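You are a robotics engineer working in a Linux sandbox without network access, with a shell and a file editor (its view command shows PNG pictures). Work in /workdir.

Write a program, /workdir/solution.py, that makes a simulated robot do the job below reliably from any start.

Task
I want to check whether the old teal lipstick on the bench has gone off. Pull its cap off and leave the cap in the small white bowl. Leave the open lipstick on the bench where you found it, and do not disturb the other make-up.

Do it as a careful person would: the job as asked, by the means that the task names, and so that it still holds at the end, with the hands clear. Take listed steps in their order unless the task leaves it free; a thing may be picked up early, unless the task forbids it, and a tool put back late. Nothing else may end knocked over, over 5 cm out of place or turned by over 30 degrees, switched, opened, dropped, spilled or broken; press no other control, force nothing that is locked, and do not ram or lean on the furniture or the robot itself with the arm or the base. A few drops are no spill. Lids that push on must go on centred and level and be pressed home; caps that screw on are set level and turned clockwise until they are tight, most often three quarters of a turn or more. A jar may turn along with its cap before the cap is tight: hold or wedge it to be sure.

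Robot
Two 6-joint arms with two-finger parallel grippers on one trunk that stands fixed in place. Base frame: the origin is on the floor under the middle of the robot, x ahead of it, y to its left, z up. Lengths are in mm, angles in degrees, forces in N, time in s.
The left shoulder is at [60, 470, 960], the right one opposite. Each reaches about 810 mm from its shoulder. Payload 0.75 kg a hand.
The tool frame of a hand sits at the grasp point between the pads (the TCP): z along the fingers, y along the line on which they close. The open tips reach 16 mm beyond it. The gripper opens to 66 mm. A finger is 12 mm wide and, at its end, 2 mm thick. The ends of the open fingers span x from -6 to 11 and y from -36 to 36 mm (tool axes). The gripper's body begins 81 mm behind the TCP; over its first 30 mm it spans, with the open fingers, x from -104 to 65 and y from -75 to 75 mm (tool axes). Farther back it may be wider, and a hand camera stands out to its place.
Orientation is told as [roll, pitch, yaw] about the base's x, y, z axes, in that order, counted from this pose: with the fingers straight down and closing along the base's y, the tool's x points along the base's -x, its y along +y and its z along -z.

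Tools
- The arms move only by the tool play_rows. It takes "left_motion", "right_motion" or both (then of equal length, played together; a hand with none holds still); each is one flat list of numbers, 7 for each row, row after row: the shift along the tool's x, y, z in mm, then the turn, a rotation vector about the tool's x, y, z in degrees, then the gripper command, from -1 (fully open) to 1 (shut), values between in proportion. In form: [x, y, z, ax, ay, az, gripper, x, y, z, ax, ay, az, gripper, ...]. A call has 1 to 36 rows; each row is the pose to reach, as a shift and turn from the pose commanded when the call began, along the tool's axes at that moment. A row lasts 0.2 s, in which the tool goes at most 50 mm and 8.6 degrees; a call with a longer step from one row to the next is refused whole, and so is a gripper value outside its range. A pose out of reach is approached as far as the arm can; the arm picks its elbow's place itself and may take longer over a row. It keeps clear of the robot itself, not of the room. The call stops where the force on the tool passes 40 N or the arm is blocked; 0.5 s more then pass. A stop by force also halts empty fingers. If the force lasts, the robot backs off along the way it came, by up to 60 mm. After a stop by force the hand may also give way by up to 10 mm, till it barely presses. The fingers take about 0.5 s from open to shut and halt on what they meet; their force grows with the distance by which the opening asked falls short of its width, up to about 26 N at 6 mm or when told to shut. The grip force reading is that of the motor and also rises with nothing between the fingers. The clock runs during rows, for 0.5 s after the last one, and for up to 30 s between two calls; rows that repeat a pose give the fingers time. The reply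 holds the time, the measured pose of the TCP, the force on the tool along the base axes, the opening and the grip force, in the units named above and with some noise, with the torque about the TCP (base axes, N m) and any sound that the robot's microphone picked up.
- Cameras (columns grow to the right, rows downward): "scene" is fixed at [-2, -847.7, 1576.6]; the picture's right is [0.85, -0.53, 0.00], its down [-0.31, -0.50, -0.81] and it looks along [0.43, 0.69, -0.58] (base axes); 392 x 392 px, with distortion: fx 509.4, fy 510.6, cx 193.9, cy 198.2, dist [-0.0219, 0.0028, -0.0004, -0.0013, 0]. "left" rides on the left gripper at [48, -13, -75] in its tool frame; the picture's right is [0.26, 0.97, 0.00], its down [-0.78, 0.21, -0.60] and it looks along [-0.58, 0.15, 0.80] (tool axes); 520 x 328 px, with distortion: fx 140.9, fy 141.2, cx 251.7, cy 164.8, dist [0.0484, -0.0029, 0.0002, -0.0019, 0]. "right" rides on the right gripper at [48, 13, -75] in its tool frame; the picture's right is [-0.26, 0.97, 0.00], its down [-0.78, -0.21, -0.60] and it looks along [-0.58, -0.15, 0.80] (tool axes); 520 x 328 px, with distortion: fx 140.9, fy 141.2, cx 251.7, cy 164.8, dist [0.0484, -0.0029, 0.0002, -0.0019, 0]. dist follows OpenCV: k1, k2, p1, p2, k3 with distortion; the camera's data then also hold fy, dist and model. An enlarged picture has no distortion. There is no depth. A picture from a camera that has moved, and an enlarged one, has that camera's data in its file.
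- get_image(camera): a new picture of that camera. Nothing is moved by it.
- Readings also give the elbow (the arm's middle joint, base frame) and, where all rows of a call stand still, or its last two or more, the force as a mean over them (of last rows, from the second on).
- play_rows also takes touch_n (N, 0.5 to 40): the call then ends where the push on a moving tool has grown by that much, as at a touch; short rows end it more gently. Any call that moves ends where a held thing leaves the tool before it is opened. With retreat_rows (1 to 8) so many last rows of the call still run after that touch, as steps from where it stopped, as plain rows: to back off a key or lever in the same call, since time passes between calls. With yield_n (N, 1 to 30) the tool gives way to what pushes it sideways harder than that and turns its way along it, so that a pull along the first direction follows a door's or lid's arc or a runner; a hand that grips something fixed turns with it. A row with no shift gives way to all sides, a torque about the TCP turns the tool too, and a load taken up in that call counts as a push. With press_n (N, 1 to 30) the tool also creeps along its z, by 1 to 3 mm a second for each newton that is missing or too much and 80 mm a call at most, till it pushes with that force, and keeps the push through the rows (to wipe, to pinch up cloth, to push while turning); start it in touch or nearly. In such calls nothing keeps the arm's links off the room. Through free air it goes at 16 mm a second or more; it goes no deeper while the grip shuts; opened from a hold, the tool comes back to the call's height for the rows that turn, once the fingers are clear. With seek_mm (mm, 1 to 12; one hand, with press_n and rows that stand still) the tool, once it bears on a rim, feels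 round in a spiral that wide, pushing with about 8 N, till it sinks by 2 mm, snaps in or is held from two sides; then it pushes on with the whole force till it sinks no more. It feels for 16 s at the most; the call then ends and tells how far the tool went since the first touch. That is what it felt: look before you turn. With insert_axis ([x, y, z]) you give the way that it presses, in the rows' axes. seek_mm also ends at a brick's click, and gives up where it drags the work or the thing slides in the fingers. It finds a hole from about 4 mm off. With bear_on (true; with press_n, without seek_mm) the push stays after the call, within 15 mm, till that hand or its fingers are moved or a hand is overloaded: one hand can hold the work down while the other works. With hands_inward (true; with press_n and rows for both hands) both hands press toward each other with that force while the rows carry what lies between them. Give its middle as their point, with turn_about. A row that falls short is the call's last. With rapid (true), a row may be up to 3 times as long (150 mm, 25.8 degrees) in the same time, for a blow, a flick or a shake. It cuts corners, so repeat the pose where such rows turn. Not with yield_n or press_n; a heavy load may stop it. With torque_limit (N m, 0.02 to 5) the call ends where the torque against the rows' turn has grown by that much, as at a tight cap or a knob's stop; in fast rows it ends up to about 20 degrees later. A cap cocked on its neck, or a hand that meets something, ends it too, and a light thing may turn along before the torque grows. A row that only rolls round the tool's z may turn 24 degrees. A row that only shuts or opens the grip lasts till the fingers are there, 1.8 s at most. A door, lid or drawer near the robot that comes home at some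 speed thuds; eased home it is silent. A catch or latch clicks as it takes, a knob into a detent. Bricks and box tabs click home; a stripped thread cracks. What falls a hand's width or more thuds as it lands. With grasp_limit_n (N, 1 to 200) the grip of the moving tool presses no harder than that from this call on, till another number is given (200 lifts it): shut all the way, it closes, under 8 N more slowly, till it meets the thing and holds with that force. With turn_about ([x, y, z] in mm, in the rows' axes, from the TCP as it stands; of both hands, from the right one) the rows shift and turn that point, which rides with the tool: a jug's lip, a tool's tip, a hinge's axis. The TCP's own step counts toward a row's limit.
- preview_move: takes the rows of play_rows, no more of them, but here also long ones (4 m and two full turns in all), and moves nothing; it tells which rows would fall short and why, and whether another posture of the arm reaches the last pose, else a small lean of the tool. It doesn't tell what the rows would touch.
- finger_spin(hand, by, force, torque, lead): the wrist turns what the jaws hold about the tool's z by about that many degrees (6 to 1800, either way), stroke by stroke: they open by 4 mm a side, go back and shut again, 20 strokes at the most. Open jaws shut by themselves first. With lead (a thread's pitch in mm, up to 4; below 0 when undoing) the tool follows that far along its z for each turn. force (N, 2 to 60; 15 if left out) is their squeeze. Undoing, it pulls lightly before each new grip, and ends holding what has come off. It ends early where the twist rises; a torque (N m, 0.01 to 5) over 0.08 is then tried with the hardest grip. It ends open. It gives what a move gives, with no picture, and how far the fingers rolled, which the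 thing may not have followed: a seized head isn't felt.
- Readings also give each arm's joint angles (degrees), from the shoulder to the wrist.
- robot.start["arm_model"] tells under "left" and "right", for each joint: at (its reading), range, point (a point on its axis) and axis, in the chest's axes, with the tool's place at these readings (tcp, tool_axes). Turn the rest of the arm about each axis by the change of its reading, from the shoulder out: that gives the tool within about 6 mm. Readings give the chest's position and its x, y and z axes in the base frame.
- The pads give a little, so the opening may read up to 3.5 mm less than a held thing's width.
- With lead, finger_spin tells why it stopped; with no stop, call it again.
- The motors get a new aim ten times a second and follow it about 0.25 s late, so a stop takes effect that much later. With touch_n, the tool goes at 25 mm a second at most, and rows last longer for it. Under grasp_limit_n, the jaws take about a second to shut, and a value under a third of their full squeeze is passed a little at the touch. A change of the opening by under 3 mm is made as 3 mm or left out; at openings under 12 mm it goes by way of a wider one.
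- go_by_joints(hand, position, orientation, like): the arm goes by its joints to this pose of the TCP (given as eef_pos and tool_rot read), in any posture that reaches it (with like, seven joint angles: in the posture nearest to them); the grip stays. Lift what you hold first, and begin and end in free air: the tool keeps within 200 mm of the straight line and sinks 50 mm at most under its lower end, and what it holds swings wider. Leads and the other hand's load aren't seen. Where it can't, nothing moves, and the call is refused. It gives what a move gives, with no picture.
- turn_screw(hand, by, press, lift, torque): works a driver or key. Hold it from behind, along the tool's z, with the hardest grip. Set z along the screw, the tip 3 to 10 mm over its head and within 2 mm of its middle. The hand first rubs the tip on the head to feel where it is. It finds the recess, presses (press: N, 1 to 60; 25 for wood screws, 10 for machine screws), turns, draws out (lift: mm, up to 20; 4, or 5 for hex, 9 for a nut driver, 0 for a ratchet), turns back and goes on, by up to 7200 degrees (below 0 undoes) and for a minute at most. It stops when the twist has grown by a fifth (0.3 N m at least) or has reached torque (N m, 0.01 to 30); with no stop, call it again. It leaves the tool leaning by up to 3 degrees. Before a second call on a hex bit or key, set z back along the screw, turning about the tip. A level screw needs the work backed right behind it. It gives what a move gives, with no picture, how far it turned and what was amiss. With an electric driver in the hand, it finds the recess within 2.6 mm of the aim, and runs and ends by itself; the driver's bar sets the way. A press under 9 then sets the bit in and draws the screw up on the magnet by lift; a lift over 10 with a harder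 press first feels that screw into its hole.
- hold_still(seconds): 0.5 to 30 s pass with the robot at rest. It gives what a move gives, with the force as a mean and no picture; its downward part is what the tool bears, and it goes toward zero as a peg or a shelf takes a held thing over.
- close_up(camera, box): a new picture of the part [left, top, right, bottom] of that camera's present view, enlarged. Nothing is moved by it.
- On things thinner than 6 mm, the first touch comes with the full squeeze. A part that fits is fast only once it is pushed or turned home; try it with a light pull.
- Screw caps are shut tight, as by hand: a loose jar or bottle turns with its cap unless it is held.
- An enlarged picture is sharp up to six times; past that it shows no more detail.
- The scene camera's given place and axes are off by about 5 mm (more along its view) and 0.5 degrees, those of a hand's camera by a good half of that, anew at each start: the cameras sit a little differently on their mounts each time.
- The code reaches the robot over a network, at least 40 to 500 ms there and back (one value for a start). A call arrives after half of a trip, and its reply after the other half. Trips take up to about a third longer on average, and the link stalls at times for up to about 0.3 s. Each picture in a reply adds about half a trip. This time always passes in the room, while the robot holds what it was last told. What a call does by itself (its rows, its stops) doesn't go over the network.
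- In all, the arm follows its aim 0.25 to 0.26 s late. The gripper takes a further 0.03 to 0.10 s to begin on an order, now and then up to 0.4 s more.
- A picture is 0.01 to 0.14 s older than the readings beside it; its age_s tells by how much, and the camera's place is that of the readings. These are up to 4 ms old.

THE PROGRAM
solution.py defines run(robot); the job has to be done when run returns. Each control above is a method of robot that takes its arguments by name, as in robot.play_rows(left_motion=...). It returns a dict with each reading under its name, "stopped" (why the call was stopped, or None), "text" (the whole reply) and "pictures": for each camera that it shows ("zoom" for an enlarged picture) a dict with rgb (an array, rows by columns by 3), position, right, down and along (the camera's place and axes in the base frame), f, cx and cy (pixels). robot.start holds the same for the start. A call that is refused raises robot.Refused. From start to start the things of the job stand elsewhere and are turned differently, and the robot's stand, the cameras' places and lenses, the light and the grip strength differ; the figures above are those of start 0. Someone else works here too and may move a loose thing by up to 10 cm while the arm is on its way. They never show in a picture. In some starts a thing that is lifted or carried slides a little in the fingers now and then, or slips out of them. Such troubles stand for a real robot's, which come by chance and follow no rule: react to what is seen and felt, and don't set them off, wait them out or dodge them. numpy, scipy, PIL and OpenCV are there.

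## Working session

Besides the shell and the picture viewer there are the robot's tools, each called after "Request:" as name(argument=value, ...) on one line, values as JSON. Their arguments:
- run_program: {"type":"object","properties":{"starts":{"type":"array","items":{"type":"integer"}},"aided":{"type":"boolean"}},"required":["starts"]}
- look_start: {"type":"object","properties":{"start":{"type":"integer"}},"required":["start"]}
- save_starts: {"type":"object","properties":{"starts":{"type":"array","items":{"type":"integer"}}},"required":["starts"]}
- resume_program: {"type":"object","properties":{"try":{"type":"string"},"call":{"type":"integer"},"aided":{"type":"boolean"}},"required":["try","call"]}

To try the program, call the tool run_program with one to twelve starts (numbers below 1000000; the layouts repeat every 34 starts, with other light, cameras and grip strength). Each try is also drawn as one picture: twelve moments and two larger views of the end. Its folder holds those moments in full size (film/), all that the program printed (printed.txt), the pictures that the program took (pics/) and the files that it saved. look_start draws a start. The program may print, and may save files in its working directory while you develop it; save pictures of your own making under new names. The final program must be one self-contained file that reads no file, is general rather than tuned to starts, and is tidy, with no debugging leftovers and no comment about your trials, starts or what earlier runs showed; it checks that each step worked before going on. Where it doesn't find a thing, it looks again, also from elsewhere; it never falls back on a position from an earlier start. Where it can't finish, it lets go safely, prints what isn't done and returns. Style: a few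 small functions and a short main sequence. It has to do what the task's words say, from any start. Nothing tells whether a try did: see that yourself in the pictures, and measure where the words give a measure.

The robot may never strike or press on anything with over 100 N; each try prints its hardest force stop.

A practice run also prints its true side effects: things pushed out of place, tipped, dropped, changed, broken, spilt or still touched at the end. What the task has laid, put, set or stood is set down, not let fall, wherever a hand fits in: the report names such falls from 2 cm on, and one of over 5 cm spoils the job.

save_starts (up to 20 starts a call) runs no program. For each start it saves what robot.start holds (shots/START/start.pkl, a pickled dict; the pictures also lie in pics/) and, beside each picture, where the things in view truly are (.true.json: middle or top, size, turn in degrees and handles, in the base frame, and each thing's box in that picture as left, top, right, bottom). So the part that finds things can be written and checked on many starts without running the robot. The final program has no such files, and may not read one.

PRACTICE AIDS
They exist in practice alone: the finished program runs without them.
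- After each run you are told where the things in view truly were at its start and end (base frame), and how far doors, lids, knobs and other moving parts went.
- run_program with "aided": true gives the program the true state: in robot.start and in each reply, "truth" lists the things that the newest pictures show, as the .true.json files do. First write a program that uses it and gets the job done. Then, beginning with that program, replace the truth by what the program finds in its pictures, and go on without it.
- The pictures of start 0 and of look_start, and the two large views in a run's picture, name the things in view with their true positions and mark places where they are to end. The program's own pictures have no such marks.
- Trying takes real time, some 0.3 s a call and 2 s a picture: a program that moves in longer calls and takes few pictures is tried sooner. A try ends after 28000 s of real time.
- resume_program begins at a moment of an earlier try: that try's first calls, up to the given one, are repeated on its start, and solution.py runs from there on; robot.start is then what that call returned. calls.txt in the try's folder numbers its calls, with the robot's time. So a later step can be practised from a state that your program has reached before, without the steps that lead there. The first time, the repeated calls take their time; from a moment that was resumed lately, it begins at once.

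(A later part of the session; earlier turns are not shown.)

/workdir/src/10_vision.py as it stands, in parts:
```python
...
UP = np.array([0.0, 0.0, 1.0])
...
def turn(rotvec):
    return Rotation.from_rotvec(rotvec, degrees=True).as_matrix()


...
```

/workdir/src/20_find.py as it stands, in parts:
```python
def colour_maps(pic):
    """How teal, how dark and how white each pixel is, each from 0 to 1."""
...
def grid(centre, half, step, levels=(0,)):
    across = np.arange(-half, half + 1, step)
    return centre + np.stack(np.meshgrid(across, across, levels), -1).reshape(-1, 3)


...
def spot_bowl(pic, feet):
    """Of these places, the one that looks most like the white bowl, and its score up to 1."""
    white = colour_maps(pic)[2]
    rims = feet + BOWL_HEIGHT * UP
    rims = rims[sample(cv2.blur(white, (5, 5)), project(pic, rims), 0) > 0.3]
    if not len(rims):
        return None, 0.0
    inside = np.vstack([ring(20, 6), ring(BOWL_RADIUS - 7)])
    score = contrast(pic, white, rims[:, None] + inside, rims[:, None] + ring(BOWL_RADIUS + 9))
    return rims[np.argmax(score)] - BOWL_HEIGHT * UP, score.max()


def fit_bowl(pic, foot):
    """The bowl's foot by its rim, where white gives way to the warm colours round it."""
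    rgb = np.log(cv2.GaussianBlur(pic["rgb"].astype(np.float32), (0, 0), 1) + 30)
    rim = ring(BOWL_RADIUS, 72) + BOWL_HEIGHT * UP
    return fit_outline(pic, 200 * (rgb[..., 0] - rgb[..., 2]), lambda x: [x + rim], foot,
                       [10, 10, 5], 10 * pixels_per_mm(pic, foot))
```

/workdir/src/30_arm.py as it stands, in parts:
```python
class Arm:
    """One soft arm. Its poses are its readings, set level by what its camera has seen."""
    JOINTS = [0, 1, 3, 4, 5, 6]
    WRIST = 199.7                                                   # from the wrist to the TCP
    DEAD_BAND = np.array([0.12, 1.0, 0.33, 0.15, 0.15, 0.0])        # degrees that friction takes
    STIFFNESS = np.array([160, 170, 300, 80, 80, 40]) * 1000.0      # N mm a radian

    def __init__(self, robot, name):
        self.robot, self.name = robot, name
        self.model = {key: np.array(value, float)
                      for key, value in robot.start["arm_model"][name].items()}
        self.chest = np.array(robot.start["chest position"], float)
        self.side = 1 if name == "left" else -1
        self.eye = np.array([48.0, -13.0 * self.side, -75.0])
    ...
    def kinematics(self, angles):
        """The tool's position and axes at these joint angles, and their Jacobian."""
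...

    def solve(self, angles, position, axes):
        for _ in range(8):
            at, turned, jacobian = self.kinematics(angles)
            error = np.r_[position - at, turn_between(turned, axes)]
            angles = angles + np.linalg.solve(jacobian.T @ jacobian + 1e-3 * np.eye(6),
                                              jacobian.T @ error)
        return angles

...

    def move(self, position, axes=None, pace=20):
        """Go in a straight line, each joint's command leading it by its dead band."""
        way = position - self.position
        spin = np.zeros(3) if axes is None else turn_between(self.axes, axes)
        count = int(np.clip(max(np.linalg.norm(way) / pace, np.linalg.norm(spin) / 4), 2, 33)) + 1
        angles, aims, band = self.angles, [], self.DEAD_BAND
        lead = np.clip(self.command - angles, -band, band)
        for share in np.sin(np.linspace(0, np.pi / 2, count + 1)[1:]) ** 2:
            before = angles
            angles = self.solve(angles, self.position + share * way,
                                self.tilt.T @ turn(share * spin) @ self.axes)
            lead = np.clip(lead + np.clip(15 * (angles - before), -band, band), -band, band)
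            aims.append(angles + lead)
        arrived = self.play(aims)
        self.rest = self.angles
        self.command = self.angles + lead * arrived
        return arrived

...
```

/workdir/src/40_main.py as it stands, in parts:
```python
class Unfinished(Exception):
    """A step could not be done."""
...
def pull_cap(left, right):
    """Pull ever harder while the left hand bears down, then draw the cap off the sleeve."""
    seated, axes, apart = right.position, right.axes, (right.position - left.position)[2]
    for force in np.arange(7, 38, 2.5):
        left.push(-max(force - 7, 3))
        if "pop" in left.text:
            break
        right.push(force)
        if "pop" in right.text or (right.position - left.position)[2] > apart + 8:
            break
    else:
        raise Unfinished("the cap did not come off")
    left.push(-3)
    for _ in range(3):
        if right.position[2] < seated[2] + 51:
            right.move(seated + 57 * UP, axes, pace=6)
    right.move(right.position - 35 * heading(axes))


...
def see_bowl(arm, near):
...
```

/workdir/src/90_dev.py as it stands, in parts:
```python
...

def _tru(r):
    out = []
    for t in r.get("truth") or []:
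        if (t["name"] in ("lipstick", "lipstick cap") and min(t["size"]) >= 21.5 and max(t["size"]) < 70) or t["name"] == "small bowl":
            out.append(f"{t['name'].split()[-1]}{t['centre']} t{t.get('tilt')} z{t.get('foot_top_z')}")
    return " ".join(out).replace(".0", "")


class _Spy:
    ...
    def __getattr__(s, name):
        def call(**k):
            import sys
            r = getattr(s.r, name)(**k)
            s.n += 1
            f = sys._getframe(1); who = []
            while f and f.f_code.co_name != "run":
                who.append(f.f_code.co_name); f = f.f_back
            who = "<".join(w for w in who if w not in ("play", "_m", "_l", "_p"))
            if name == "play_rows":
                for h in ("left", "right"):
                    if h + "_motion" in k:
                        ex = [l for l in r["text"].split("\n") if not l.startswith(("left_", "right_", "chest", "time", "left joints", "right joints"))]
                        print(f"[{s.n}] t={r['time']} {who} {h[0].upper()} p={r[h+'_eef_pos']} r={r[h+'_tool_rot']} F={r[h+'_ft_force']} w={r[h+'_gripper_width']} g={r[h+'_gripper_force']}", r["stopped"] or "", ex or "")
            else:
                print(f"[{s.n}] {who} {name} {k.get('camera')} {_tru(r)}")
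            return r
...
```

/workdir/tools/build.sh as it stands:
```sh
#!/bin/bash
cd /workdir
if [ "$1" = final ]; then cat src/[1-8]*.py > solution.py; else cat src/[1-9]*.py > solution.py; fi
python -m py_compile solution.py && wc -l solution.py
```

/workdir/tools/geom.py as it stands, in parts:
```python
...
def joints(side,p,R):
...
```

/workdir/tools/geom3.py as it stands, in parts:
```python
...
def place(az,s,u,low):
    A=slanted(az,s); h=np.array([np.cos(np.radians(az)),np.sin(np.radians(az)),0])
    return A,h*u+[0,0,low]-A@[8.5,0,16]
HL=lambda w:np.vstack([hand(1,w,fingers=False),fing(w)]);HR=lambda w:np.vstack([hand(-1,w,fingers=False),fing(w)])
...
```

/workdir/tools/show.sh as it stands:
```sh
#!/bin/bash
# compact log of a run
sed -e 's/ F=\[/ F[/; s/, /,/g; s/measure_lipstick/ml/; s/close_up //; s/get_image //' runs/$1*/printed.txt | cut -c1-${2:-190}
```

```bash
cd /workdir && for r in runs/01[345]_*; do echo -n "$r: "; grep -A1 -E "pop" $r/printed.txt | tr '\n' ' ' | sed -E 's/.*push<pull_cap ([LR]).*push ([-0-9.]+).*/\1 \2/' | tr '\n' ' '; grep -c "place_eye\|look<find" $r/printed.txt | tr '\n' ' '; grep "move<pull_cap" $r/printed.txt | sed -E 's/.*p=(\[[^]]*\]).*F=(\[[^]]*\]).*/\1F\2/' | tr -d ' ' | tr '\n' ' '; echo; done; python - <<'E'
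import pickle,numpy as np
s=pickle.load(open('shots/9/start.pkl','rb'))
np.set_printoptions(precision=2,suppress=True)
m=s['arm_model']['right']
for k,v in m.items(): print(k,np.array(v))
E
```

```text
runs/013_start4: L -7.52 [557.3,32.5,874.2]F[3.8,3.1,-9.1] 
runs/013_start8: R 9.52 [545.0,-18.6,884.9]F[17.6,8.6,-5.9] 
runs/014_start0: R 14.54 [524.7,-10.1,857.9]F[-1.3,-1.9,-8.8] [525.2,-7.2,864.0]F[0.3,1.7,-9.2] [524.7,-41.8,868.4]F[20.1,12.5,-7.8] 
runs/014_start1: R 14.52 [577.8,7.5,869.8]F[4.0,4.0,-8.0] [567.6,-27.0,871.0]F[26.0,14.4,-6.8] 
runs/014_start11: R 9.54 [499.4,-48.0,862.8]F[-0.5,-1.0,-7.5] [497.1,-81.6,866.1]F[16.4,10.5,-6.5] 
runs/014_start12: R 14.52 [525.6,-11.7,857.5]F[3.5,2.0,-9.3] [526.4,-11.2,866.3]F[8.9,5.4,-8.6] [522.6,-45.1,866.9]F[19.5,12.3,-7.3] 
runs/014_start5: R 12.02 [489.8,22.1,853.8]F[-1.0,1.3,-9.1] [491.9,21.3,863.4]F[18.5,12.7,-7.0] [489.3,-13.7,864.8]F[15.9,13.2,-7.4] 
runs/014_start7: L -5.02 [565.8,22.8,861.3]F[-1.2,-0.4,-8.4] [555.8,-10.9,865.0]F[22.2,12.6,-7.5] 
runs/015_start10: L -5.02 [568.0,18.6,865.9]F[7.3,4.7,-7.7] [562.1,-15.7,867.6]F[26.1,14.8,-6.5] 
runs/015_start13: L -5.02 [527.3,-18.3,855.9]F[-2.5,-1.2,-9.1] [529.1,-17.4,863.1]F[-0.8,1.3,-8.8] [526.5,-52.2,865.5]F[19.2,12.8,-6.5] 
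runs/015_start14: R 9.52 [482.8,30.7,859.6]F[5.8,4.4,-7.2] [479.6,-2.1,861.4]F[16.0,13.5,-8.8] 
runs/015_start15: R 12.02 [554.5,32.1,849.9]F[3.0,3.0,-8.5] [554.4,32.4,857.4]F[-0.2,1.0,-9.0] [548.5,-0.7,860.0]F[24.8,18.0,-7.3] 
runs/015_start16: L -5.02 [502.8,-50.5,867.7]F[-1.3,-0.5,-7.8] [499.9,-84.4,870.7]F[16.7,11.0,-6.9] 
runs/015_start17: R 12.02 [493.4,-46.2,861.2]F[8.3,5.3,-9.1] [490.6,-80.3,863.2]F[18.2,10.8,-7.9] 
runs/015_start6: L -10.02 [492.5,19.1,857.7]F[-0.4,0.2,-8.1] [493.2,21.2,868.5]F[11.7,7.4,-7.5] [490.6,-14.2,868.2]F[17.1,13.4,-7.8] 
runs/015_start9: L -7.52 [556.7,19.5,815.1]F[14.3,8.7,-0.3] [557.0,19.5,825.8]F[1.0,0.2,3.2] [558.8,21.5,840.9]F[-1.7,-3.0,-9.2] [549.9,-5.8,847.2]F[27.1,19.4,-8.6] 
at [44.51 23.19  0.   76.82 -0.06 80.65 44.38]
range [[-175.  175.]
 [-104.   70.]
 [   0.    0.]
 [   2.  178.]
 [-175.  175.]
 [-105.  126.]
 [-175.  175.]]
point [[  60.  -470.   -48.1]
 [  60.  -470.     0. ]
 [  60.  -470.     0. ]
 [ 183.3 -348.8  252.3]
 [ 323.7 -210.8  217.5]
 [ 394.  -141.7  200.2]
 [ 393.2 -142.6   95.4]]
axis [[ 0.    0.    1.  ]
 [-0.7   0.71  0.  ]
 [ 0.    0.    0.  ]
 [-0.7   0.71  0.  ]
 [ 0.7   0.69 -0.17]
 [-0.7   0.71 -0.  ]
 [-0.01 -0.01 -1.  ]]
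slides [False False False False False False False]
tcp [ 392.5 -143.5    0.4]
tool_axes [[-1.   -0.    0.01]
 [-0.    1.   -0.01]
 [-0.01 -0.01 -1.  ]]
```

```bash
cd /workdir && cd tools && cat geom.py | head -70 && timeout 500 python geom3.py | head -45
```

```text
import sys; sys.path.insert(0,'tools')
from base import *
from scipy.spatial import cKDTree
def box(x0,x1,y0,y1,z0,z1,s=5):
    g=[np.linspace(a,b,max(2,int((b-a)/s)+1)) for a,b in((x0,x1),(y0,y1),(z0,z1))]
    P=np.stack(np.meshgrid(*g),-1).reshape(-1,3)
    m=(P[:,0]==x0)|(P[:,0]==x1)|(P[:,1]==y0)|(P[:,1]==y1)|(P[:,2]==z0)|(P[:,2]==z1)
    return P[m]
def hand(side,w=22,fingers=True):
    parts=[box(-18,20,-76,76,-98,-73),box(18,30,-40,40,-99,-94),box(-39,12,-23,23,-132,-97),box(-38,-23,-10,10,-97,-85),box(-65,-37,-15,15,-135,-113),box(-30,38,-30,30,-215,-132),
       box(40,65,-13*side-11,-13*side+11,-92,-70),box(20,42,-13*side-4,-13*side+4,-89,-82)]
    D=box(-22,23,-22,22,-25,0); a=np.radians(25)
    parts.append(np.c_[-82.5+D[:,0]*np.cos(a)+D[:,2]*np.sin(a),D[:,1],-104.6-D[:,0]*np.sin(a)+D[:,2]*np.cos(a)])
    for z in np.arange(-73,17 if fingers else -30,3):
        x0=np.interp(z,[-73,-55,-48,16],[-18,-20,-27,-4]);x1=np.interp(z,[-73,-55,-47,-35,16],[20,25,28,20,8])
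        y0=w/2+np.interp(z,[-73,16],[8,0]);y1=w/2+np.interp(z,[-73,-35,16],[28,27,2])
        for s in(-1,1):
            B=box(x0,x1,y0,y1,z,z+.01); B[:,1]*=s; parts.append(B)
    return np.vstack(parts)
def joints(side,p,R):
    W=p-199.7*R[:,2]-np.array([60,470*side,960]); rho=np.hypot(W[0],W[1]); d=np.hypot(rho,W[2])
    l1,l2=305.9,300
    if d>l1+l2: return 99,0,d
    el=np.arctan2(W[2],rho)+np.arccos((l1**2+d*d-l2**2)/(2*l1*d))
    q2=90-np.degrees(el)-11.31
    E=np.array([W[0]/rho*l1*np.cos(el),W[1]/rho*l1*np.cos(el),l1*np.sin(el)])
    f=(W-E)/l2
    return q2,np.degrees(np.arccos(f@R[:,2])),d
if __name__=='__main__':
    print(joints(1,np.array([502.7,51.8,821.7]),slanted(-68,45)))
    HL,HR=hand(1,fingers=False),hand(-1,40,fingers=False)
    for L in ([530,-7,735.],[570,20,735.],[495,-42,735.]):
      L=np.array(L);print(L)
      for azl,sl,azr,sr in [(-68,45,68,40),(-45,45,45,40),(-55,45,55,40),(-55,40,55,35),(-60,40,60,40),(-68,45,68,30),(-68,45,68,50),(-68,45,68,60),(-68,38,68,40),(-68,38,68,50),(-80,45,80,40),(-75,40,75,35),(-55,45,55,20),(-60,40,60,35),(-60,40,60,55),(-70,40,60,35),(-70,35,60,35)]:
        A=slanted(azl,sl);B=slanted(azr,sr);pl=L+[0,0,15]-7*A[:,2];pr=L+[0,0,60]-4*B[:,2]
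        a=HL@A.T+pl;b=HR@B.T+pr
        d,i=cKDTree(a).query(b);k=d.argmin()
        print((azl,sl,azr,sr),'clr %.0f'%d.min(),HL[i[k]].round(),HR[k].round(),'low %.0f %.0f'%(a[HL[:,2]<-60,2].min()-735,b[HR[:,2]<-60,2].min()-735),np.round(joints(1,pl,A)),np.round(joints(-1,pr,B)))Traceback (most recent call last):
  File "/workdir/tools/geom3.py", line 16, in <module>
    m=pickle.load(open('shots/0/start.pkl','rb'))['arm_model'];print(m['left']['range'],m['left']['at'])
                  ~~~~^^^^^^^^^^^^^^^^^^^^^^^^^^
FileNotFoundError: [Errno 2] No such file or directory: 'shots/0/start.pkl'
```

```bash
cd /workdir && timeout 550 python tools/geom3.py | head -43; cat tools/geom4.py
```

```text
[[-175.0, 175.0], [-104.0, 70.0], [0.0, 0.0], [2.0, 178.0], [-175.0, 175.0], [-105.0, 126.0], [-175.0, 175.0]] [52.57, 20.04, 0.0, 71.95, 0.09, 88.72, 52.51]
42 37 180 [12. 25. 21. 17.  1.]
42 37 160 [10. 23. 21.  9.  1.]
42 37 150 [ 9. 21. 20.  5.  0.]
42 37 140 [ 8. 18. 20.  1.  1.]
42 37 130 [ 7. 14. 17.  0.  1.]
42 37 120 [ 6. 10. 15.  0.  0.]
42 37 110 [ 4.  5. 12.  0.  0.]
42 37 100 [1. 0. 7. 0. 0.]
38 37 180 [16. 27. 25. 26.  8.]
38 37 160 [13. 25. 25. 18.  4.]
38 37 150 [12. 23. 24. 13.  3.]
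38 37 140 [11. 21. 24.  7.  1.]
38 37 130 [10. 18. 22.  3.  1.]
38 37 120 [ 9. 14. 18.  1.  0.]
38 37 110 [ 7. 10. 14.  1.  0.]
38 37 100 [5. 5. 8. 1. 0.]
38 30 180 [17. 27. 26. 31. 11.]
38 30 160 [14. 25. 25. 23.  7.]
38 30 150 [12. 23. 24. 19.  5.]
38 30 140 [11. 20. 24. 14.  3.]
38 30 130 [10. 17. 23.  9.  1.]
38 30 120 [ 9. 13. 22.  5.  1.]
38 30 110 [ 7.  8. 21.  2.  1.]
38 30 100 [ 3.  1. 17.  0.  1.]
42 30 180 [14. 25. 21. 23.  3.]
42 30 160 [11. 23. 21. 15.  1.]
42 30 150 [ 9. 20. 20. 11.  1.]
42 30 140 [ 8. 17. 20.  8.  1.]
42 30 130 [ 7. 13. 19.  4.  0.]
42 30 120 [ 6.  9. 17.  2.  0.]
42 30 110 [ 3.  4. 16.  1.  0.]
42 30 100 [ 0.  1. 15.  1.  0.]
38 25 180 [18. 27. 26. 34. 13.]
38 25 160 [14. 25. 25. 27.  9.]
38 25 150 [12. 23. 24. 23.  7.]
38 25 140 [11. 20. 24. 18.  5.]
38 25 130 [10. 16. 23. 14.  3.]
38 25 120 [ 9. 12. 22. 10.  1.]
38 25 110 [ 7.  7. 20.  6.  0.]
38 25 100 [ 2.  1. 18.  2.  0.]
0 [530.  -7.] [ 563. -222.] [(30, 90), (30, 90), (30, 100), (30, 100)]
1 [570.  20.] [431. -73.] [(30, 80), (30, 80), (30, 80), (30, 80)]
from geom3 import *
L20,R20=HL(20),HR(20)
for sl,sr in((45,35),(42,35),(42,30),(40,32)):
  for sep in(170,160,150,140):
    A,pl=place(-sep/2,sl,0,6);B,pr=place(sep/2,sr,0,57)
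    T=cKDTree(R20@B.T+pr);o=[]
    for z in(0,45,58,70):
        d,i=T.query(L20@A.T+pl-[0,0,z]);k=d.argmin();o.append(round(d[k]))
        if z==58: w=(L20[k].round(),R20[i[k]].round())
    print(sl,sr,sep,o,w)
```

```bash
cd /workdir && cat > tools/geom5.py <<'E'
from geom3 import *
L20,R20=HL(20),HR(20)
for sl,sr in((42,35),(42,30),(40,30),(38,30),(38,25),(36,28)):
  for sep in(170,160,150,140,130,120):
    A,pl=place(-sep/2,sl,0,6);B,pr=place(sep/2,sr,0,59)
    T=cKDTree(R20@B.T+pr);o=[]
    for z in(0,25,45,52,60):
        d,i=T.query(L20@A.T+pl-[0,0,z]);k=d.argmin();o.append(round(d[k]))
    w=(L20[k].round(),R20[i[k]].round())
    lowL=(L20@A.T+pl)[L20[:,2]<-60,2].min(); lowR=(R20@B.T+pr)[R20[:,2]<-60,2].min()
    print(sl,sr,sep,o,w,'low',round(lowL),round(lowR))
for P in ([566,29],[570,20],[495,28],[495,-42],[566,-42],[530,-7],[620,60],[640,-40],[600,-110],[560,120]):
  for side,sl,low in((1,42,6),(1,38,6),(-1,35,59),(-1,30,59)):
    print(P,side,sl,[round(joints(side,*(lambda A,p:(p+[*P,735],A))(*place(-side*az,sl,0,low)))[2]) for az in range(40,101,10)])
E
timeout 550 python tools/geom5.py
```

```text
42 35 170 [12, 24, 27, 23, 18] (array([-102.,  -22.,  -95.]), array([-13.,  23., -12.])) low 22 62
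42 35 160 [11, 23, 23, 19, 15] (array([-102.,  -22.,  -95.]), array([-14.,  24., -15.])) low 22 62
42 35 150 [10, 21, 20, 16, 11] (array([-102.,  -22.,  -95.]), array([-15.,  23., -17.])) low 22 62
42 35 140 [8, 20, 16, 12, 8] (array([-102.,  -22.,  -95.]), array([-15.,  23., -17.])) low 22 62
42 35 130 [8, 19, 13, 9, 5] (array([-102.,  -22.,  -95.]), array([-16.,  21., -20.])) low 22 62
42 35 120 [6, 18, 10, 7, 2] (array([-102.,  -22.,  -95.]), array([-17.,  19., -22.])) low 22 62
42 30 170 [12, 24, 30, 26, 21] (array([-102.,  -22.,  -95.]), array([-12.,  22., -10.])) low 22 53
42 30 160 [11, 23, 27, 23, 18] (array([-102.,  -22.,  -95.]), array([-13.,  23., -12.])) low 22 53
42 30 150 [10, 21, 24, 20, 15] (array([-102.,  -22.,  -95.]), array([-14.,  24., -15.])) low 22 53
42 30 140 [8, 20, 21, 16, 12] (array([-102.,  -22.,  -95.]), array([-15.,  23., -17.])) low 22 53
42 30 130 [8, 19, 18, 14, 9] (array([-102.,  -22.,  -95.]), array([-16.,  21., -20.])) low 22 53
42 30 120 [6, 18, 15, 11, 6] (array([-102.,  -22.,  -95.]), array([-16.,  19., -20.])) low 22 53
40 30 170 [14, 27, 34, 30, 25] (array([-102.,  -22.,  -95.]), array([-11.,  24.,  -7.])) low 18 53
40 30 160 [13, 25, 31, 27, 22] (array([-102.,  -22.,  -95.]), array([-12.,  25., -10.])) low 18 53
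40 30 150 [11, 23, 27, 23, 18] (array([-102.,  -22.,  -95.]), array([-13.,  26., -12.])) low 18 53
40 30 140 [10, 22, 24, 20, 15] (array([-102.,  -22.,  -95.]), array([-13.,  26., -12.])) low 18 53
40 30 130 [9, 21, 20, 16, 11] (array([-102.,  -22.,  -95.]), array([-15.,  26., -17.])) low 18 53
40 30 120 [8, 20, 17, 13, 8] (array([-102.,  -22.,  -95.]), array([-16.,  24., -20.])) low 18 53
38 30 170 [16, 29, 38, 34, 29] (array([-102.,  -22.,  -95.]), array([-11.,  22.,  -5.])) low 14 53
38 30 160 [14, 27, 35, 30, 26] (array([-102.,  -22.,  -95.]), array([-11.,  24.,  -7.])) low 14 53
38 30 150 [13, 26, 31, 26, 22] (array([-102.,  -22.,  -95.]), array([-12.,  25., -10.])) low 14 53
38 30 140 [12, 24, 27, 22, 18] (array([-102.,  -22.,  -95.]), array([-13.,  26., -12.])) low 14 53
38 30 130 [11, 23, 23, 18, 14] (array([-102.,  -22.,  -95.]), array([-14.,  27., -15.])) low 14 53
38 30 120 [9, 23, 19, 15, 10] (array([-102.,  -22.,  -95.]), array([-15.,  28., -17.])) low 14 53
38 25 170 [16, 29, 41, 36, 31] (array([-102.,  -22.,  -95.]), array([-9., 20.,  0.])) low 14 44
38 25 160 [14, 27, 38, 33, 28] (array([-102.,  -22.,  -95.]), array([-11.,  22.,  -5.])) low 14 44
38 25 150 [13, 26, 34, 30, 24] (array([-102.,  -22.,  -95.]), array([-11.,  24.,  -7.])) low 14 44
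38 25 140 [12, 24, 31, 26, 21] (array([-102.,  -22.,  -95.]), array([-12.,  25., -10.])) low 14 44
38 25 130 [11, 23, 27, 22, 17] (array([-102.,  -22.,  -95.]), array([-13.,  26., -12.])) low 14 44
38 25 120 [9, 22, 23, 18, 13] (array([-102.,  -22.,  -95.]), array([-14.,  27., -15.])) low 14 44
36 28 170 [18, 31, 43, 38, 34] (array([-102.,  -22.,  -95.]), array([-9., 20.,  0.])) low 11 49
36 28 160 [16, 30, 39, 35, 31] (array([-102.,  -22.,  -95.]), array([-10.,  21.,  -2.])) low 11 49
36 28 150 [14, 28, 35, 31, 27] (array([-102.,  -22.,  -95.]), array([-11.,  24.,  -7.])) low 11 49
36 28 140 [13, 27, 31, 27, 23] (array([-102.,  -22.,  -95.]), array([-12.,  25., -10.])) low 11 49
36 28 130 [12, 26, 27, 23, 18] (array([-102.,  -22.,  -95.]), array([-13.,  26., -12.])) low 11 49
36 28 120 [11, 25, 22, 18, 14] (array([-102.,  -22.,  -95.]), array([-14.,  27., -15.])) low 11 49
[566, 29] 1 42 [521, 524, 532, 545, 564, 585, 610]
[566, 29] 1 38 [513, 515, 524, 539, 559, 582, 608]
[566, 29] -1 35 [541, 541, 548, 561, 580, 604, 630]
[566, 29] -1 30 [531, 532, 539, 554, 574, 599, 627]
[570, 20] 1 42 [530, 532, 540, 554, 572, 593, 618]
[570, 20] 1 38 [522, 524, 533, 547, 566, 590, 616]
[570, 20] -1 35 [537, 538, 545, 559, 579, 602, 629]
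[570, 20] -1 30 [528, 529, 537, 552, 572, 598, 626]
[495, 28] 1 42 [471, 471, 477, 489, 505, 526, 549]
[495, 28] 1 38 [463, 463, 469, 482, 500, 522, 547]
[495, 28] -1 35 [493, 491, 495, 506, 523, 545, 570]
[495, 28] -1 30 [484, 481, 486, 498, 516, 540, 567]
[495, -42] 1 42 [525, 522, 525, 534, 548, 567, 589]
[495, -42] 1 38 [516, 513, 517, 527, 542, 562, 586]
[495, -42] -1 35 [441, 441, 448, 462, 482, 506, 533]
[495, -42] -1 30 [432, 432, 440, 455, 476, 502, 531]
[566, -42] 1 42 [570, 570, 576, 587, 603, 623, 647]
[566, -42] 1 38 [562, 561, 568, 580, 597, 619, 644]
[566, -42] -1 35 [492, 496, 506, 522, 543, 568, 596]
[566, -42] -1 30 [483, 486, 497, 515, 538, 565, 594]
[530, -7] 1 42 [520, 520, 526, 537, 554, 574, 597]
[530, -7] 1 38 [512, 512, 518, 530, 548, 570, 595]
[530, -7] -1 35 [490, 490, 497, 511, 530, 554, 581]
[530, -7] -1 30 [481, 481, 489, 504, 524, 550, 578]
[620, 60] 1 42 [544, 549, 560, 576, 596, 619, 645]
[620, 60] 1 38 [536, 541, 553, 570, 592, 617, 644]
[620, 60] -1 35 [601, 602, 609, 623, 642, 666, 692]
[620, 60] -1 30 [591, 592, 600, 615, 636, 661, 689]
[640, -40] 1 42 [622, 624, 632, 645, 662, 684, 708]
[640, -40] 1 38 [613, 615, 624, 638, 657, 680, 705]
[640, -40] -1 35 [552, 557, 570, 587, 610, 636, 664]
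[640, -40] -1 30 [542, 548, 562, 581, 605, 633, 663]
[600, -110] 1 42 [643, 642, 646, 656, 672, 691, 713]
[600, -110] 1 38 [634, 633, 638, 649, 665, 686, 710]
[600, -110] -1 35 [480, 488, 502, 522, 546, 573, 602]
[600, -110] -1 30 [471, 479, 495, 516, 542, 571, 602]
[560, 120] 1 42 [462, 468, 480, 496, 517, 541, 567]
[560, 120] 1 38 [453, 460, 473, 491, 514, 539, 567]
[560, 120] -1 35 [606, 603, 606, 616, 632, 653, 678]
[560, 120] -1 30 [596, 593, 597, 608, 625, 647, 673]
```

```bash
cd /workdir && cat tools/testbowl.py; cat > tools/bowlviews.py <<'E'
import pickle,glob,re,sys,numpy as np,cv2
src=open('src/10_vision.py').read()+open('src/20_find.py').read(); exec(src)
V=[]
for r in sorted(glob.glob('runs/01[345]_*')):
    L=pickle.load(open(glob.glob(r+'/**/log.pkl',recursive=True)[0],'rb'))
    txt=open(r+'/printed.txt').read()
    for m in re.finditer(r'\[(\d+)\] look<see_bowl.*?bowl\[(.*?)\]',txt):
        e=[l for l in L if l['n']==int(m.group(1))][0]
        V.append((r[5:],e['pic'],np.array(eval('['+m.group(2)+']'),float)-[0,0,21]))
pickle.dump(V,open('view/bowlviews.pkl','wb'));print(len(V))
ims=[]
for n,p,b in V:
    if n.split('start')[1] in('14','16','17','11','10','13'):
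        w=colour_maps(p)[2]
        ims.append(np.hstack([p['rgb'][:200,100:420,::-1],cv2.cvtColor((w*255).astype(np.uint8),8)[:200,100:420]]))
cv2.imwrite('view/a.png',np.vstack([np.hstack(ims[i:i+2]) for i in range(0,len(ims),2)]))
E
python tools/bowlviews.py
```

```text
import sys,pickle,time; sys.path.insert(0,'tools')
exec(open('src/10_vision.py').read()+open('src/20_find.py').read())
np.set_printoptions(precision=1,suppress=True,linewidth=160)
tiles=[]
for run,B in(('013_start8',[601.3,-145,748.2]),('013_start4',[702,-129.6,730])):
  log=pickle.load(open(f'runs/{run}/log.pkl','rb'));B=np.array(B)
  for k in(-7,-6,-5,-2):
    c=log[k]['pic']
    b,q=spot_bowl(c,grid(B,150,4,(-10,0,10)))
    x,m=fit_bowl(c,b)
    print(run,k,b-B,'%.2f'%q,x-B,'%.2f'%m)
    v=c['rgb'].copy()
    for u in np.nan_to_num(project(c,x+ring(BOWL_RADIUS,72)+41*UP)): cv2.circle(v,(int(round(u[0])),int(round(u[1]))),0,(255,0,0),-1)
    rgb=np.log(cv2.GaussianBlur(c["rgb"].astype(np.float32),(0,0),1)+30)
    w=np.dstack([np.clip(60+600*(rgb[...,0]-rgb[...,2]),0,255)]*3).astype('u1')
    tiles.append(np.vstack([v[:230],w[:230],(np.dstack(colour_maps(c))*255).astype('u1')[:230]]))
cv2.imwrite('view/a.png',np.vstack([np.hstack(tiles[:4]),np.hstack(tiles[4:])])[...,::-1])
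28
```

View /workdir/view/a.png

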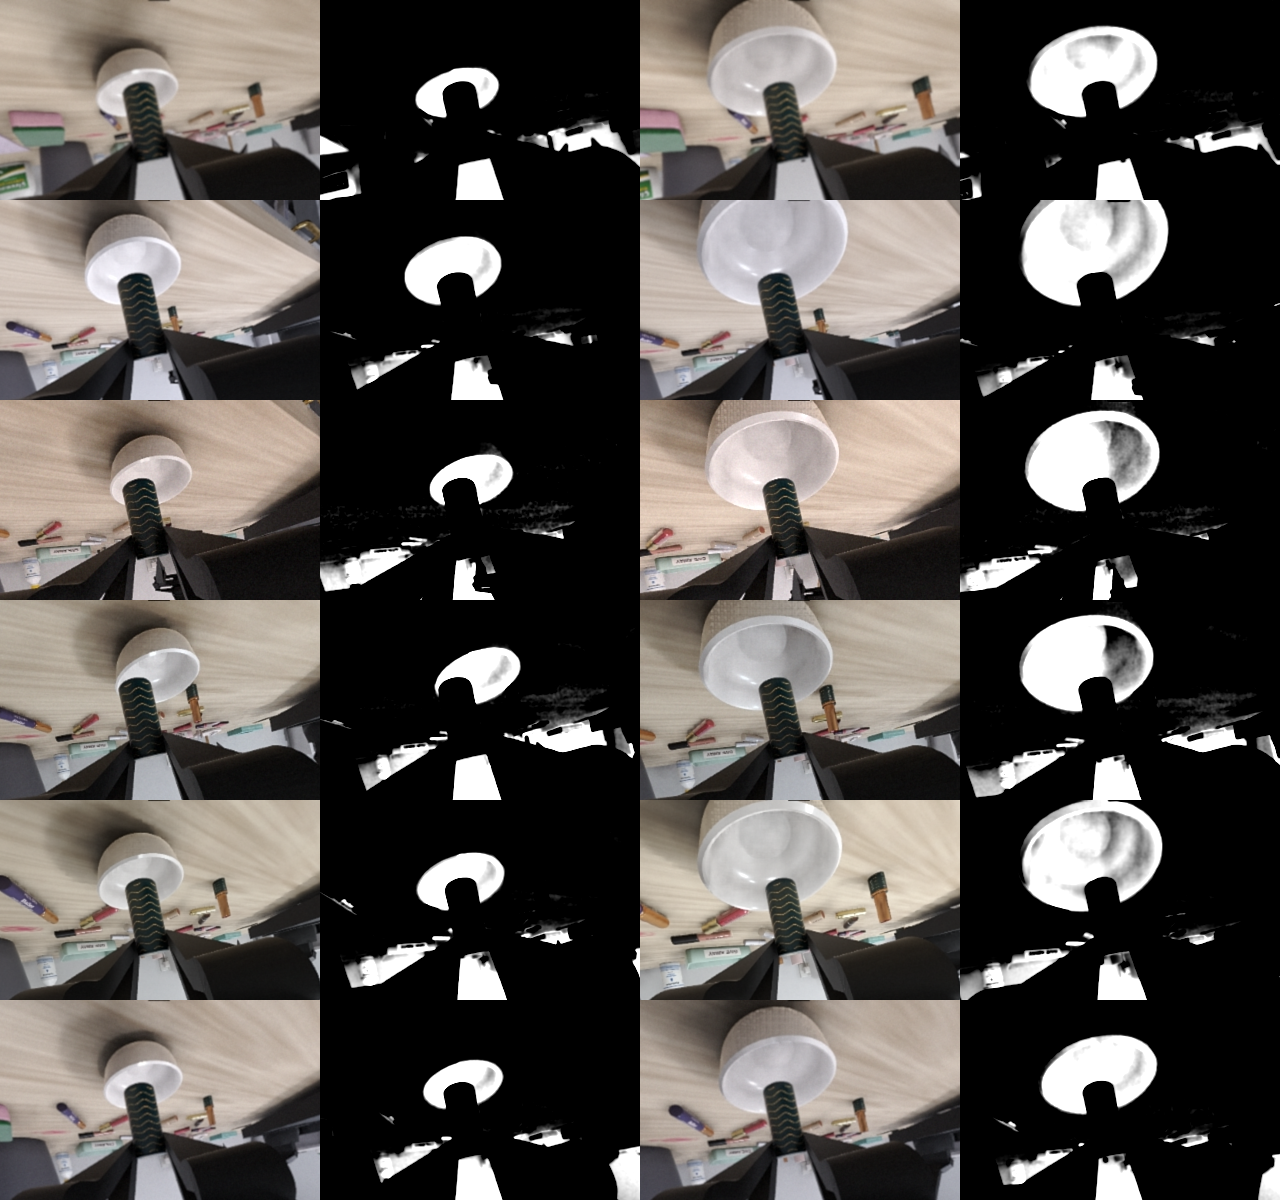

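```bash
cd /workdir && python - <<'E'
import re
s=open('src/20_find.py').read()
s=s.replace("""    white = colour_maps(pic)[2]
    rims =""","""    _, dark, white = colour_maps(pic)
    white = np.maximum(white, dark / 2)             # a hand or the cap may hide part of it
    rims =""")
open('src/20_find.py','w').write(s)
E
cat > tools/testbowl.py <<'E'
import sys,pickle,time,json
exec(open('src/10_vision.py').read()+open('src/20_find.py').read())
np.set_printoptions(precision=0,suppress=True,linewidth=160)
for n,c,B in pickle.load(open('view/bowlviews.pkl','rb')):
    t=time.time();G=grid(B,160,4,(-6,6))
    b,q=spot_bowl(c,G); x,m=fit_bowl(c,b); t=time.time()-t
    b2,q2=spot_bowl(c,G[np.linalg.norm(G-B,axis=1)>70])
    print(n,b-B,'%.2f'%q,x-B,'%.2f'%m,'| other %.2f'%q2,'%.2fs'%t)
o=[]
for s in range(34):
    c=pickle.load(open(f'shots/{s}/start.pkl','rb'))['pictures']['scene']
    B=[np.array(t['centre'])-[0,0,21] for t in json.load(open(f'shots/{s}/pics/000_scene.true.json'))['things'] if t['name']=='small bowl']
    G=grid(np.array([520,0,735.]),400,4)
    b,q=spot_bowl(c,G); b2,q2=spot_bowl(c,G[np.linalg.norm(G-b,axis=1)>70])
    o.append('%d:%s %.2f/%.2f'%(s,round(np.linalg.norm(b-B[0])) if B else None,q,q2))
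print(' '.join(o))
E
python tools/testbowl.py
```

```text
014_start0 [-12. -12.   6.] 0.78 [-10.  -1.  -1.] 0.94 | other 0.20 0.06s
014_start0 [-4. 12. -6.] 0.76 [-7.  1. -3.] 0.92 | other 0.17 0.05s
014_start1 [24.  0.  6.] 0.73 [19. -9. 10.] 0.68 | other 0.20 0.07s
014_start1 [20. -4.  6.] 0.71 [14. -9. 10.] 0.69 | other 0.20 0.06s
014_start11 [8. 0. 6.] 0.72 [ 4. -1.  2.] 0.62 | other 0.21 0.06s
014_start11 [0. 0. 6.] 0.85 [ 2. -2.  1.] 0.60 | other 0.18 0.06s
014_start12 [-12. -16.   6.] 0.80 [-10.  -7.   3.] 0.76 | other 0.25 0.06s
014_start12 [-4. 12. -6.] 0.80 [-5. -1. -2.] 0.85 | other 0.37 0.05s
014_start5 [ 0.  4. -6.] 0.72 [-6. -5. -4.] 0.83 | other 0.24 0.05s
014_start5 [-4.  4. -6.] 0.82 [-6. -4. -4.] 0.90 | other 0.25 0.05s
014_start7 [4. 0. 6.] 0.80 [-1. -1.  4.] 0.76 | other 0.30 0.06s
014_start7 [4. 0. 6.] 0.63 [-0. -2.  3.] 0.69 | other 0.24 0.05s
015_start10 [4. 4. 6.] 0.79 [ 3. -3.  8.] 0.78 | other 0.21 0.05s
015_start10 [12.  0.  6.] 0.70 [ 5. -3.  8.] 0.68 | other 0.21 0.05s
015_start13 [ -8. -20.   6.] 0.79 [-8. -8.  0.] 0.90 | other 0.20 0.04s
015_start13 [-4.  4. -6.] 0.76 [-6. -5. -3.] 0.79 | other 0.30 0.05s
015_start14 [-20. -12.   6.] 0.70 [-18.   3.  -2.] 0.88 | other 0.29 0.05s
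015_start14 [-8. 16. -6.] 0.68 [-13.   8.  -3.] 0.78 | other 0.23 0.04s
015_start15 [-24.  12.  -6.] 0.78 [-20.   4.  -1.] 0.75 | other 0.37 0.06s
015_start15 [-8. 16. -6.] 0.74 [-11.   8.  -5.] 0.90 | other 0.27 0.05s
015_start16 [4. 4. 6.] 0.71 [ 6. -4.  6.] 0.72 | other 0.23 0.06s
015_start16 [8. 0. 6.] 0.74 [ 4. -5.  5.] 0.65 | other 0.27 0.05s
015_start17 [ -4. -12.   6.] 0.75 [ 0. -3.  2.] 0.90 | other 0.20 0.04s
015_start17 [ 4. 12. -6.] 0.79 [-0.  0. -2.] 0.76 | other 0.20 0.05s
015_start6 [ -4. -16.   6.] 0.77 [-2. -6.  0.] 0.89 | other 0.22 0.04s
015_start6 [ 4.  4. -6.] 0.78 [-2. -5. -1.] 0.94 | other 0.21 0.04s
015_start9 [-12.  -8.   6.] 0.79 [-10.  -2.   0.] 0.85 | other 0.22 0.05s
015_start9 [ 0.  8. -6.] 0.74 [-8.  0. -2.] 0.85 | other 0.20 0.05s
0:11 1.00/0.42 1:281 0.33/0.27 2:5 1.00/0.40 3:3 1.00/0.47 4:5 0.99/0.36 5:17 0.99/0.61 6:4 0.99/0.40 7:10 1.00/0.35 8:18 0.98/0.37 9:14 1.00/0.45 10:11 0.98/0.47 11:1 1.00/0.42 12:2 1.00/0.40 13:6 0.99/0.49 14:7 0.99/0.40 15:4 1.00/0.39 16:4 1.00/0.45 17:4 1.00/0.39 18:13 1.00/0.36 19:6 0.99/0.31 20:4 0.99/0.42 21:5 0.99/0.44 22:17 0.96/0.32 23:8 0.99/0.42 24:490 0.47/0.42 25:14 0.99/0.52 26:2 1.00/0.42 27:10 1.00/0.53 28:12 0.99/0.47 29:8 1.00/0.48 30:5 0.99/0.52 31:7 1.00/0.48 32:6 0.99/0.53 33:8 1.00/0.38
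```

```bash
cd /workdir && python - <<'E'
s=open('src/30_arm.py').read()
s=s.replace("""    def solve(self, angles, position, axes):
        for _ in range(8):
            at, turned, jacobian = self.kinematics(angles)
""","""    def solve(self, angles, position, axes, free=1):
        for _ in range(8):
            at, turned, jacobian = self.kinematics(angles)
            jacobian *= free
""")
s=s.replace("""    def move(self, position, axes=None, pace=20):
        \"\"\"Go in a straight line, each joint's command leading it by its dead band.\"\"\"""","""    def move(self, position, axes=None, pace=20, free=1):
        \"\"\"Go in a straight line by the free joints, each one's command leading by its dead band.\"\"\"""")
s=s.replace("[], self.DEAD_BAND\n","[], self.DEAD_BAND * free\n")
s=s.replace("self.tilt.T @ turn(share * spin) @ self.axes)","self.tilt.T @ turn(share * spin) @ self.axes, free)")
s=s.replace("""    STIFFNESS =""","""    NO_ELBOW = np.array([1, 1, 0, 1, 1, 1])
    STIFFNESS =""")
open('src/30_arm.py','w').write(s)
s=open('src/40_main.py').read()
s=s.replace("< 582:","< 574:")
s=s.replace("""    for _ in range(3):
        if right.position[2] < seated[2] + 51:
            right.move(seated + 57 * UP, axes, pace=6)
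    right.move(""","""    for _ in range(4):
        right.move(seated + 58 * UP, axes, pace=6, free=Arm.NO_ELBOW)
        if (right.position - left.position)[2] > apart + 51:
            break
    else:
        raise Unfinished("the cap stuck on the sleeve")
    right.move(""")
open('src/40_main.py','w').write(s)
s=open('src/90_dev.py').read()
s=s.replace("""def _tru(r):""","""_F, _print, _SEEN = open("log.txt", "w"), print, {}


def print(*a, **k):
    _print(*a, **k, file=_F, flush=True)
    if any(w in " ".join(map(str, a)) for w in ("SLIP", "stopped in", "thud", "Not done", "EVENT")):
        _print(" ".join(map(str, a))[:200])


def _tru(r):""")
s=s.replace("""            out.append(f"{t['name']""","""            key = t["name"]
            if key != "lipstick cap" and np.linalg.norm(np.subtract(t["centre"], _SEEN.setdefault(key, t["centre"]))) > 8:
                print("EVENT", key, _SEEN[key], t["centre"]); _SEEN[key] = t["centre"]
            out.append(f"{t['name']""")
s=s.replace("""r["stopped"] or "", ex or "")""","""r["stopped"] or "", ex or "", _tru(r))""")
open('src/90_dev.py','w').write(s)
E
sed -i 's#runs/$1\*/printed.txt#$(find runs/$1 -name log.txt)#' tools/show.sh; tools/build.sh; find runs/015_start9 -maxdepth 2 | head -30
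```

```text
609 solution.py
runs/015_start9
runs/015_start9/film
runs/015_start9/film/01_0s.png
runs/015_start9/film/10_65s.png
runs/015_start9/film/02_6s.png
runs/015_start9/film/09_59s.png
runs/015_start9/film/03_19s.png
runs/015_start9/film/07_43s.png
runs/015_start9/film/00_0s.png
runs/015_start9/film/08_48s.png
runs/015_start9/film/04_25s.png
runs/015_start9/film/11_69s.png
runs/015_start9/film/06_36s.png
runs/015_start9/film/05_31s.png
runs/015_start9/calls.txt
runs/015_start9/fit02.png
runs/015_start9/solution.py
runs/015_start9/fit11.png
runs/015_start9/fit12.png
runs/015_start9/fit07.png
runs/015_start9/fit04.png
runs/015_start9/fit09.png
runs/015_start9/fit06.png
runs/015_start9/fit03.png
runs/015_start9/fit10.png
runs/015_start9/fit08.png
runs/015_start9/printed.txt
runs/015_start9/fit01.png
runs/015_start9/pics
runs/015_start9/pics/011_zoom.png
```

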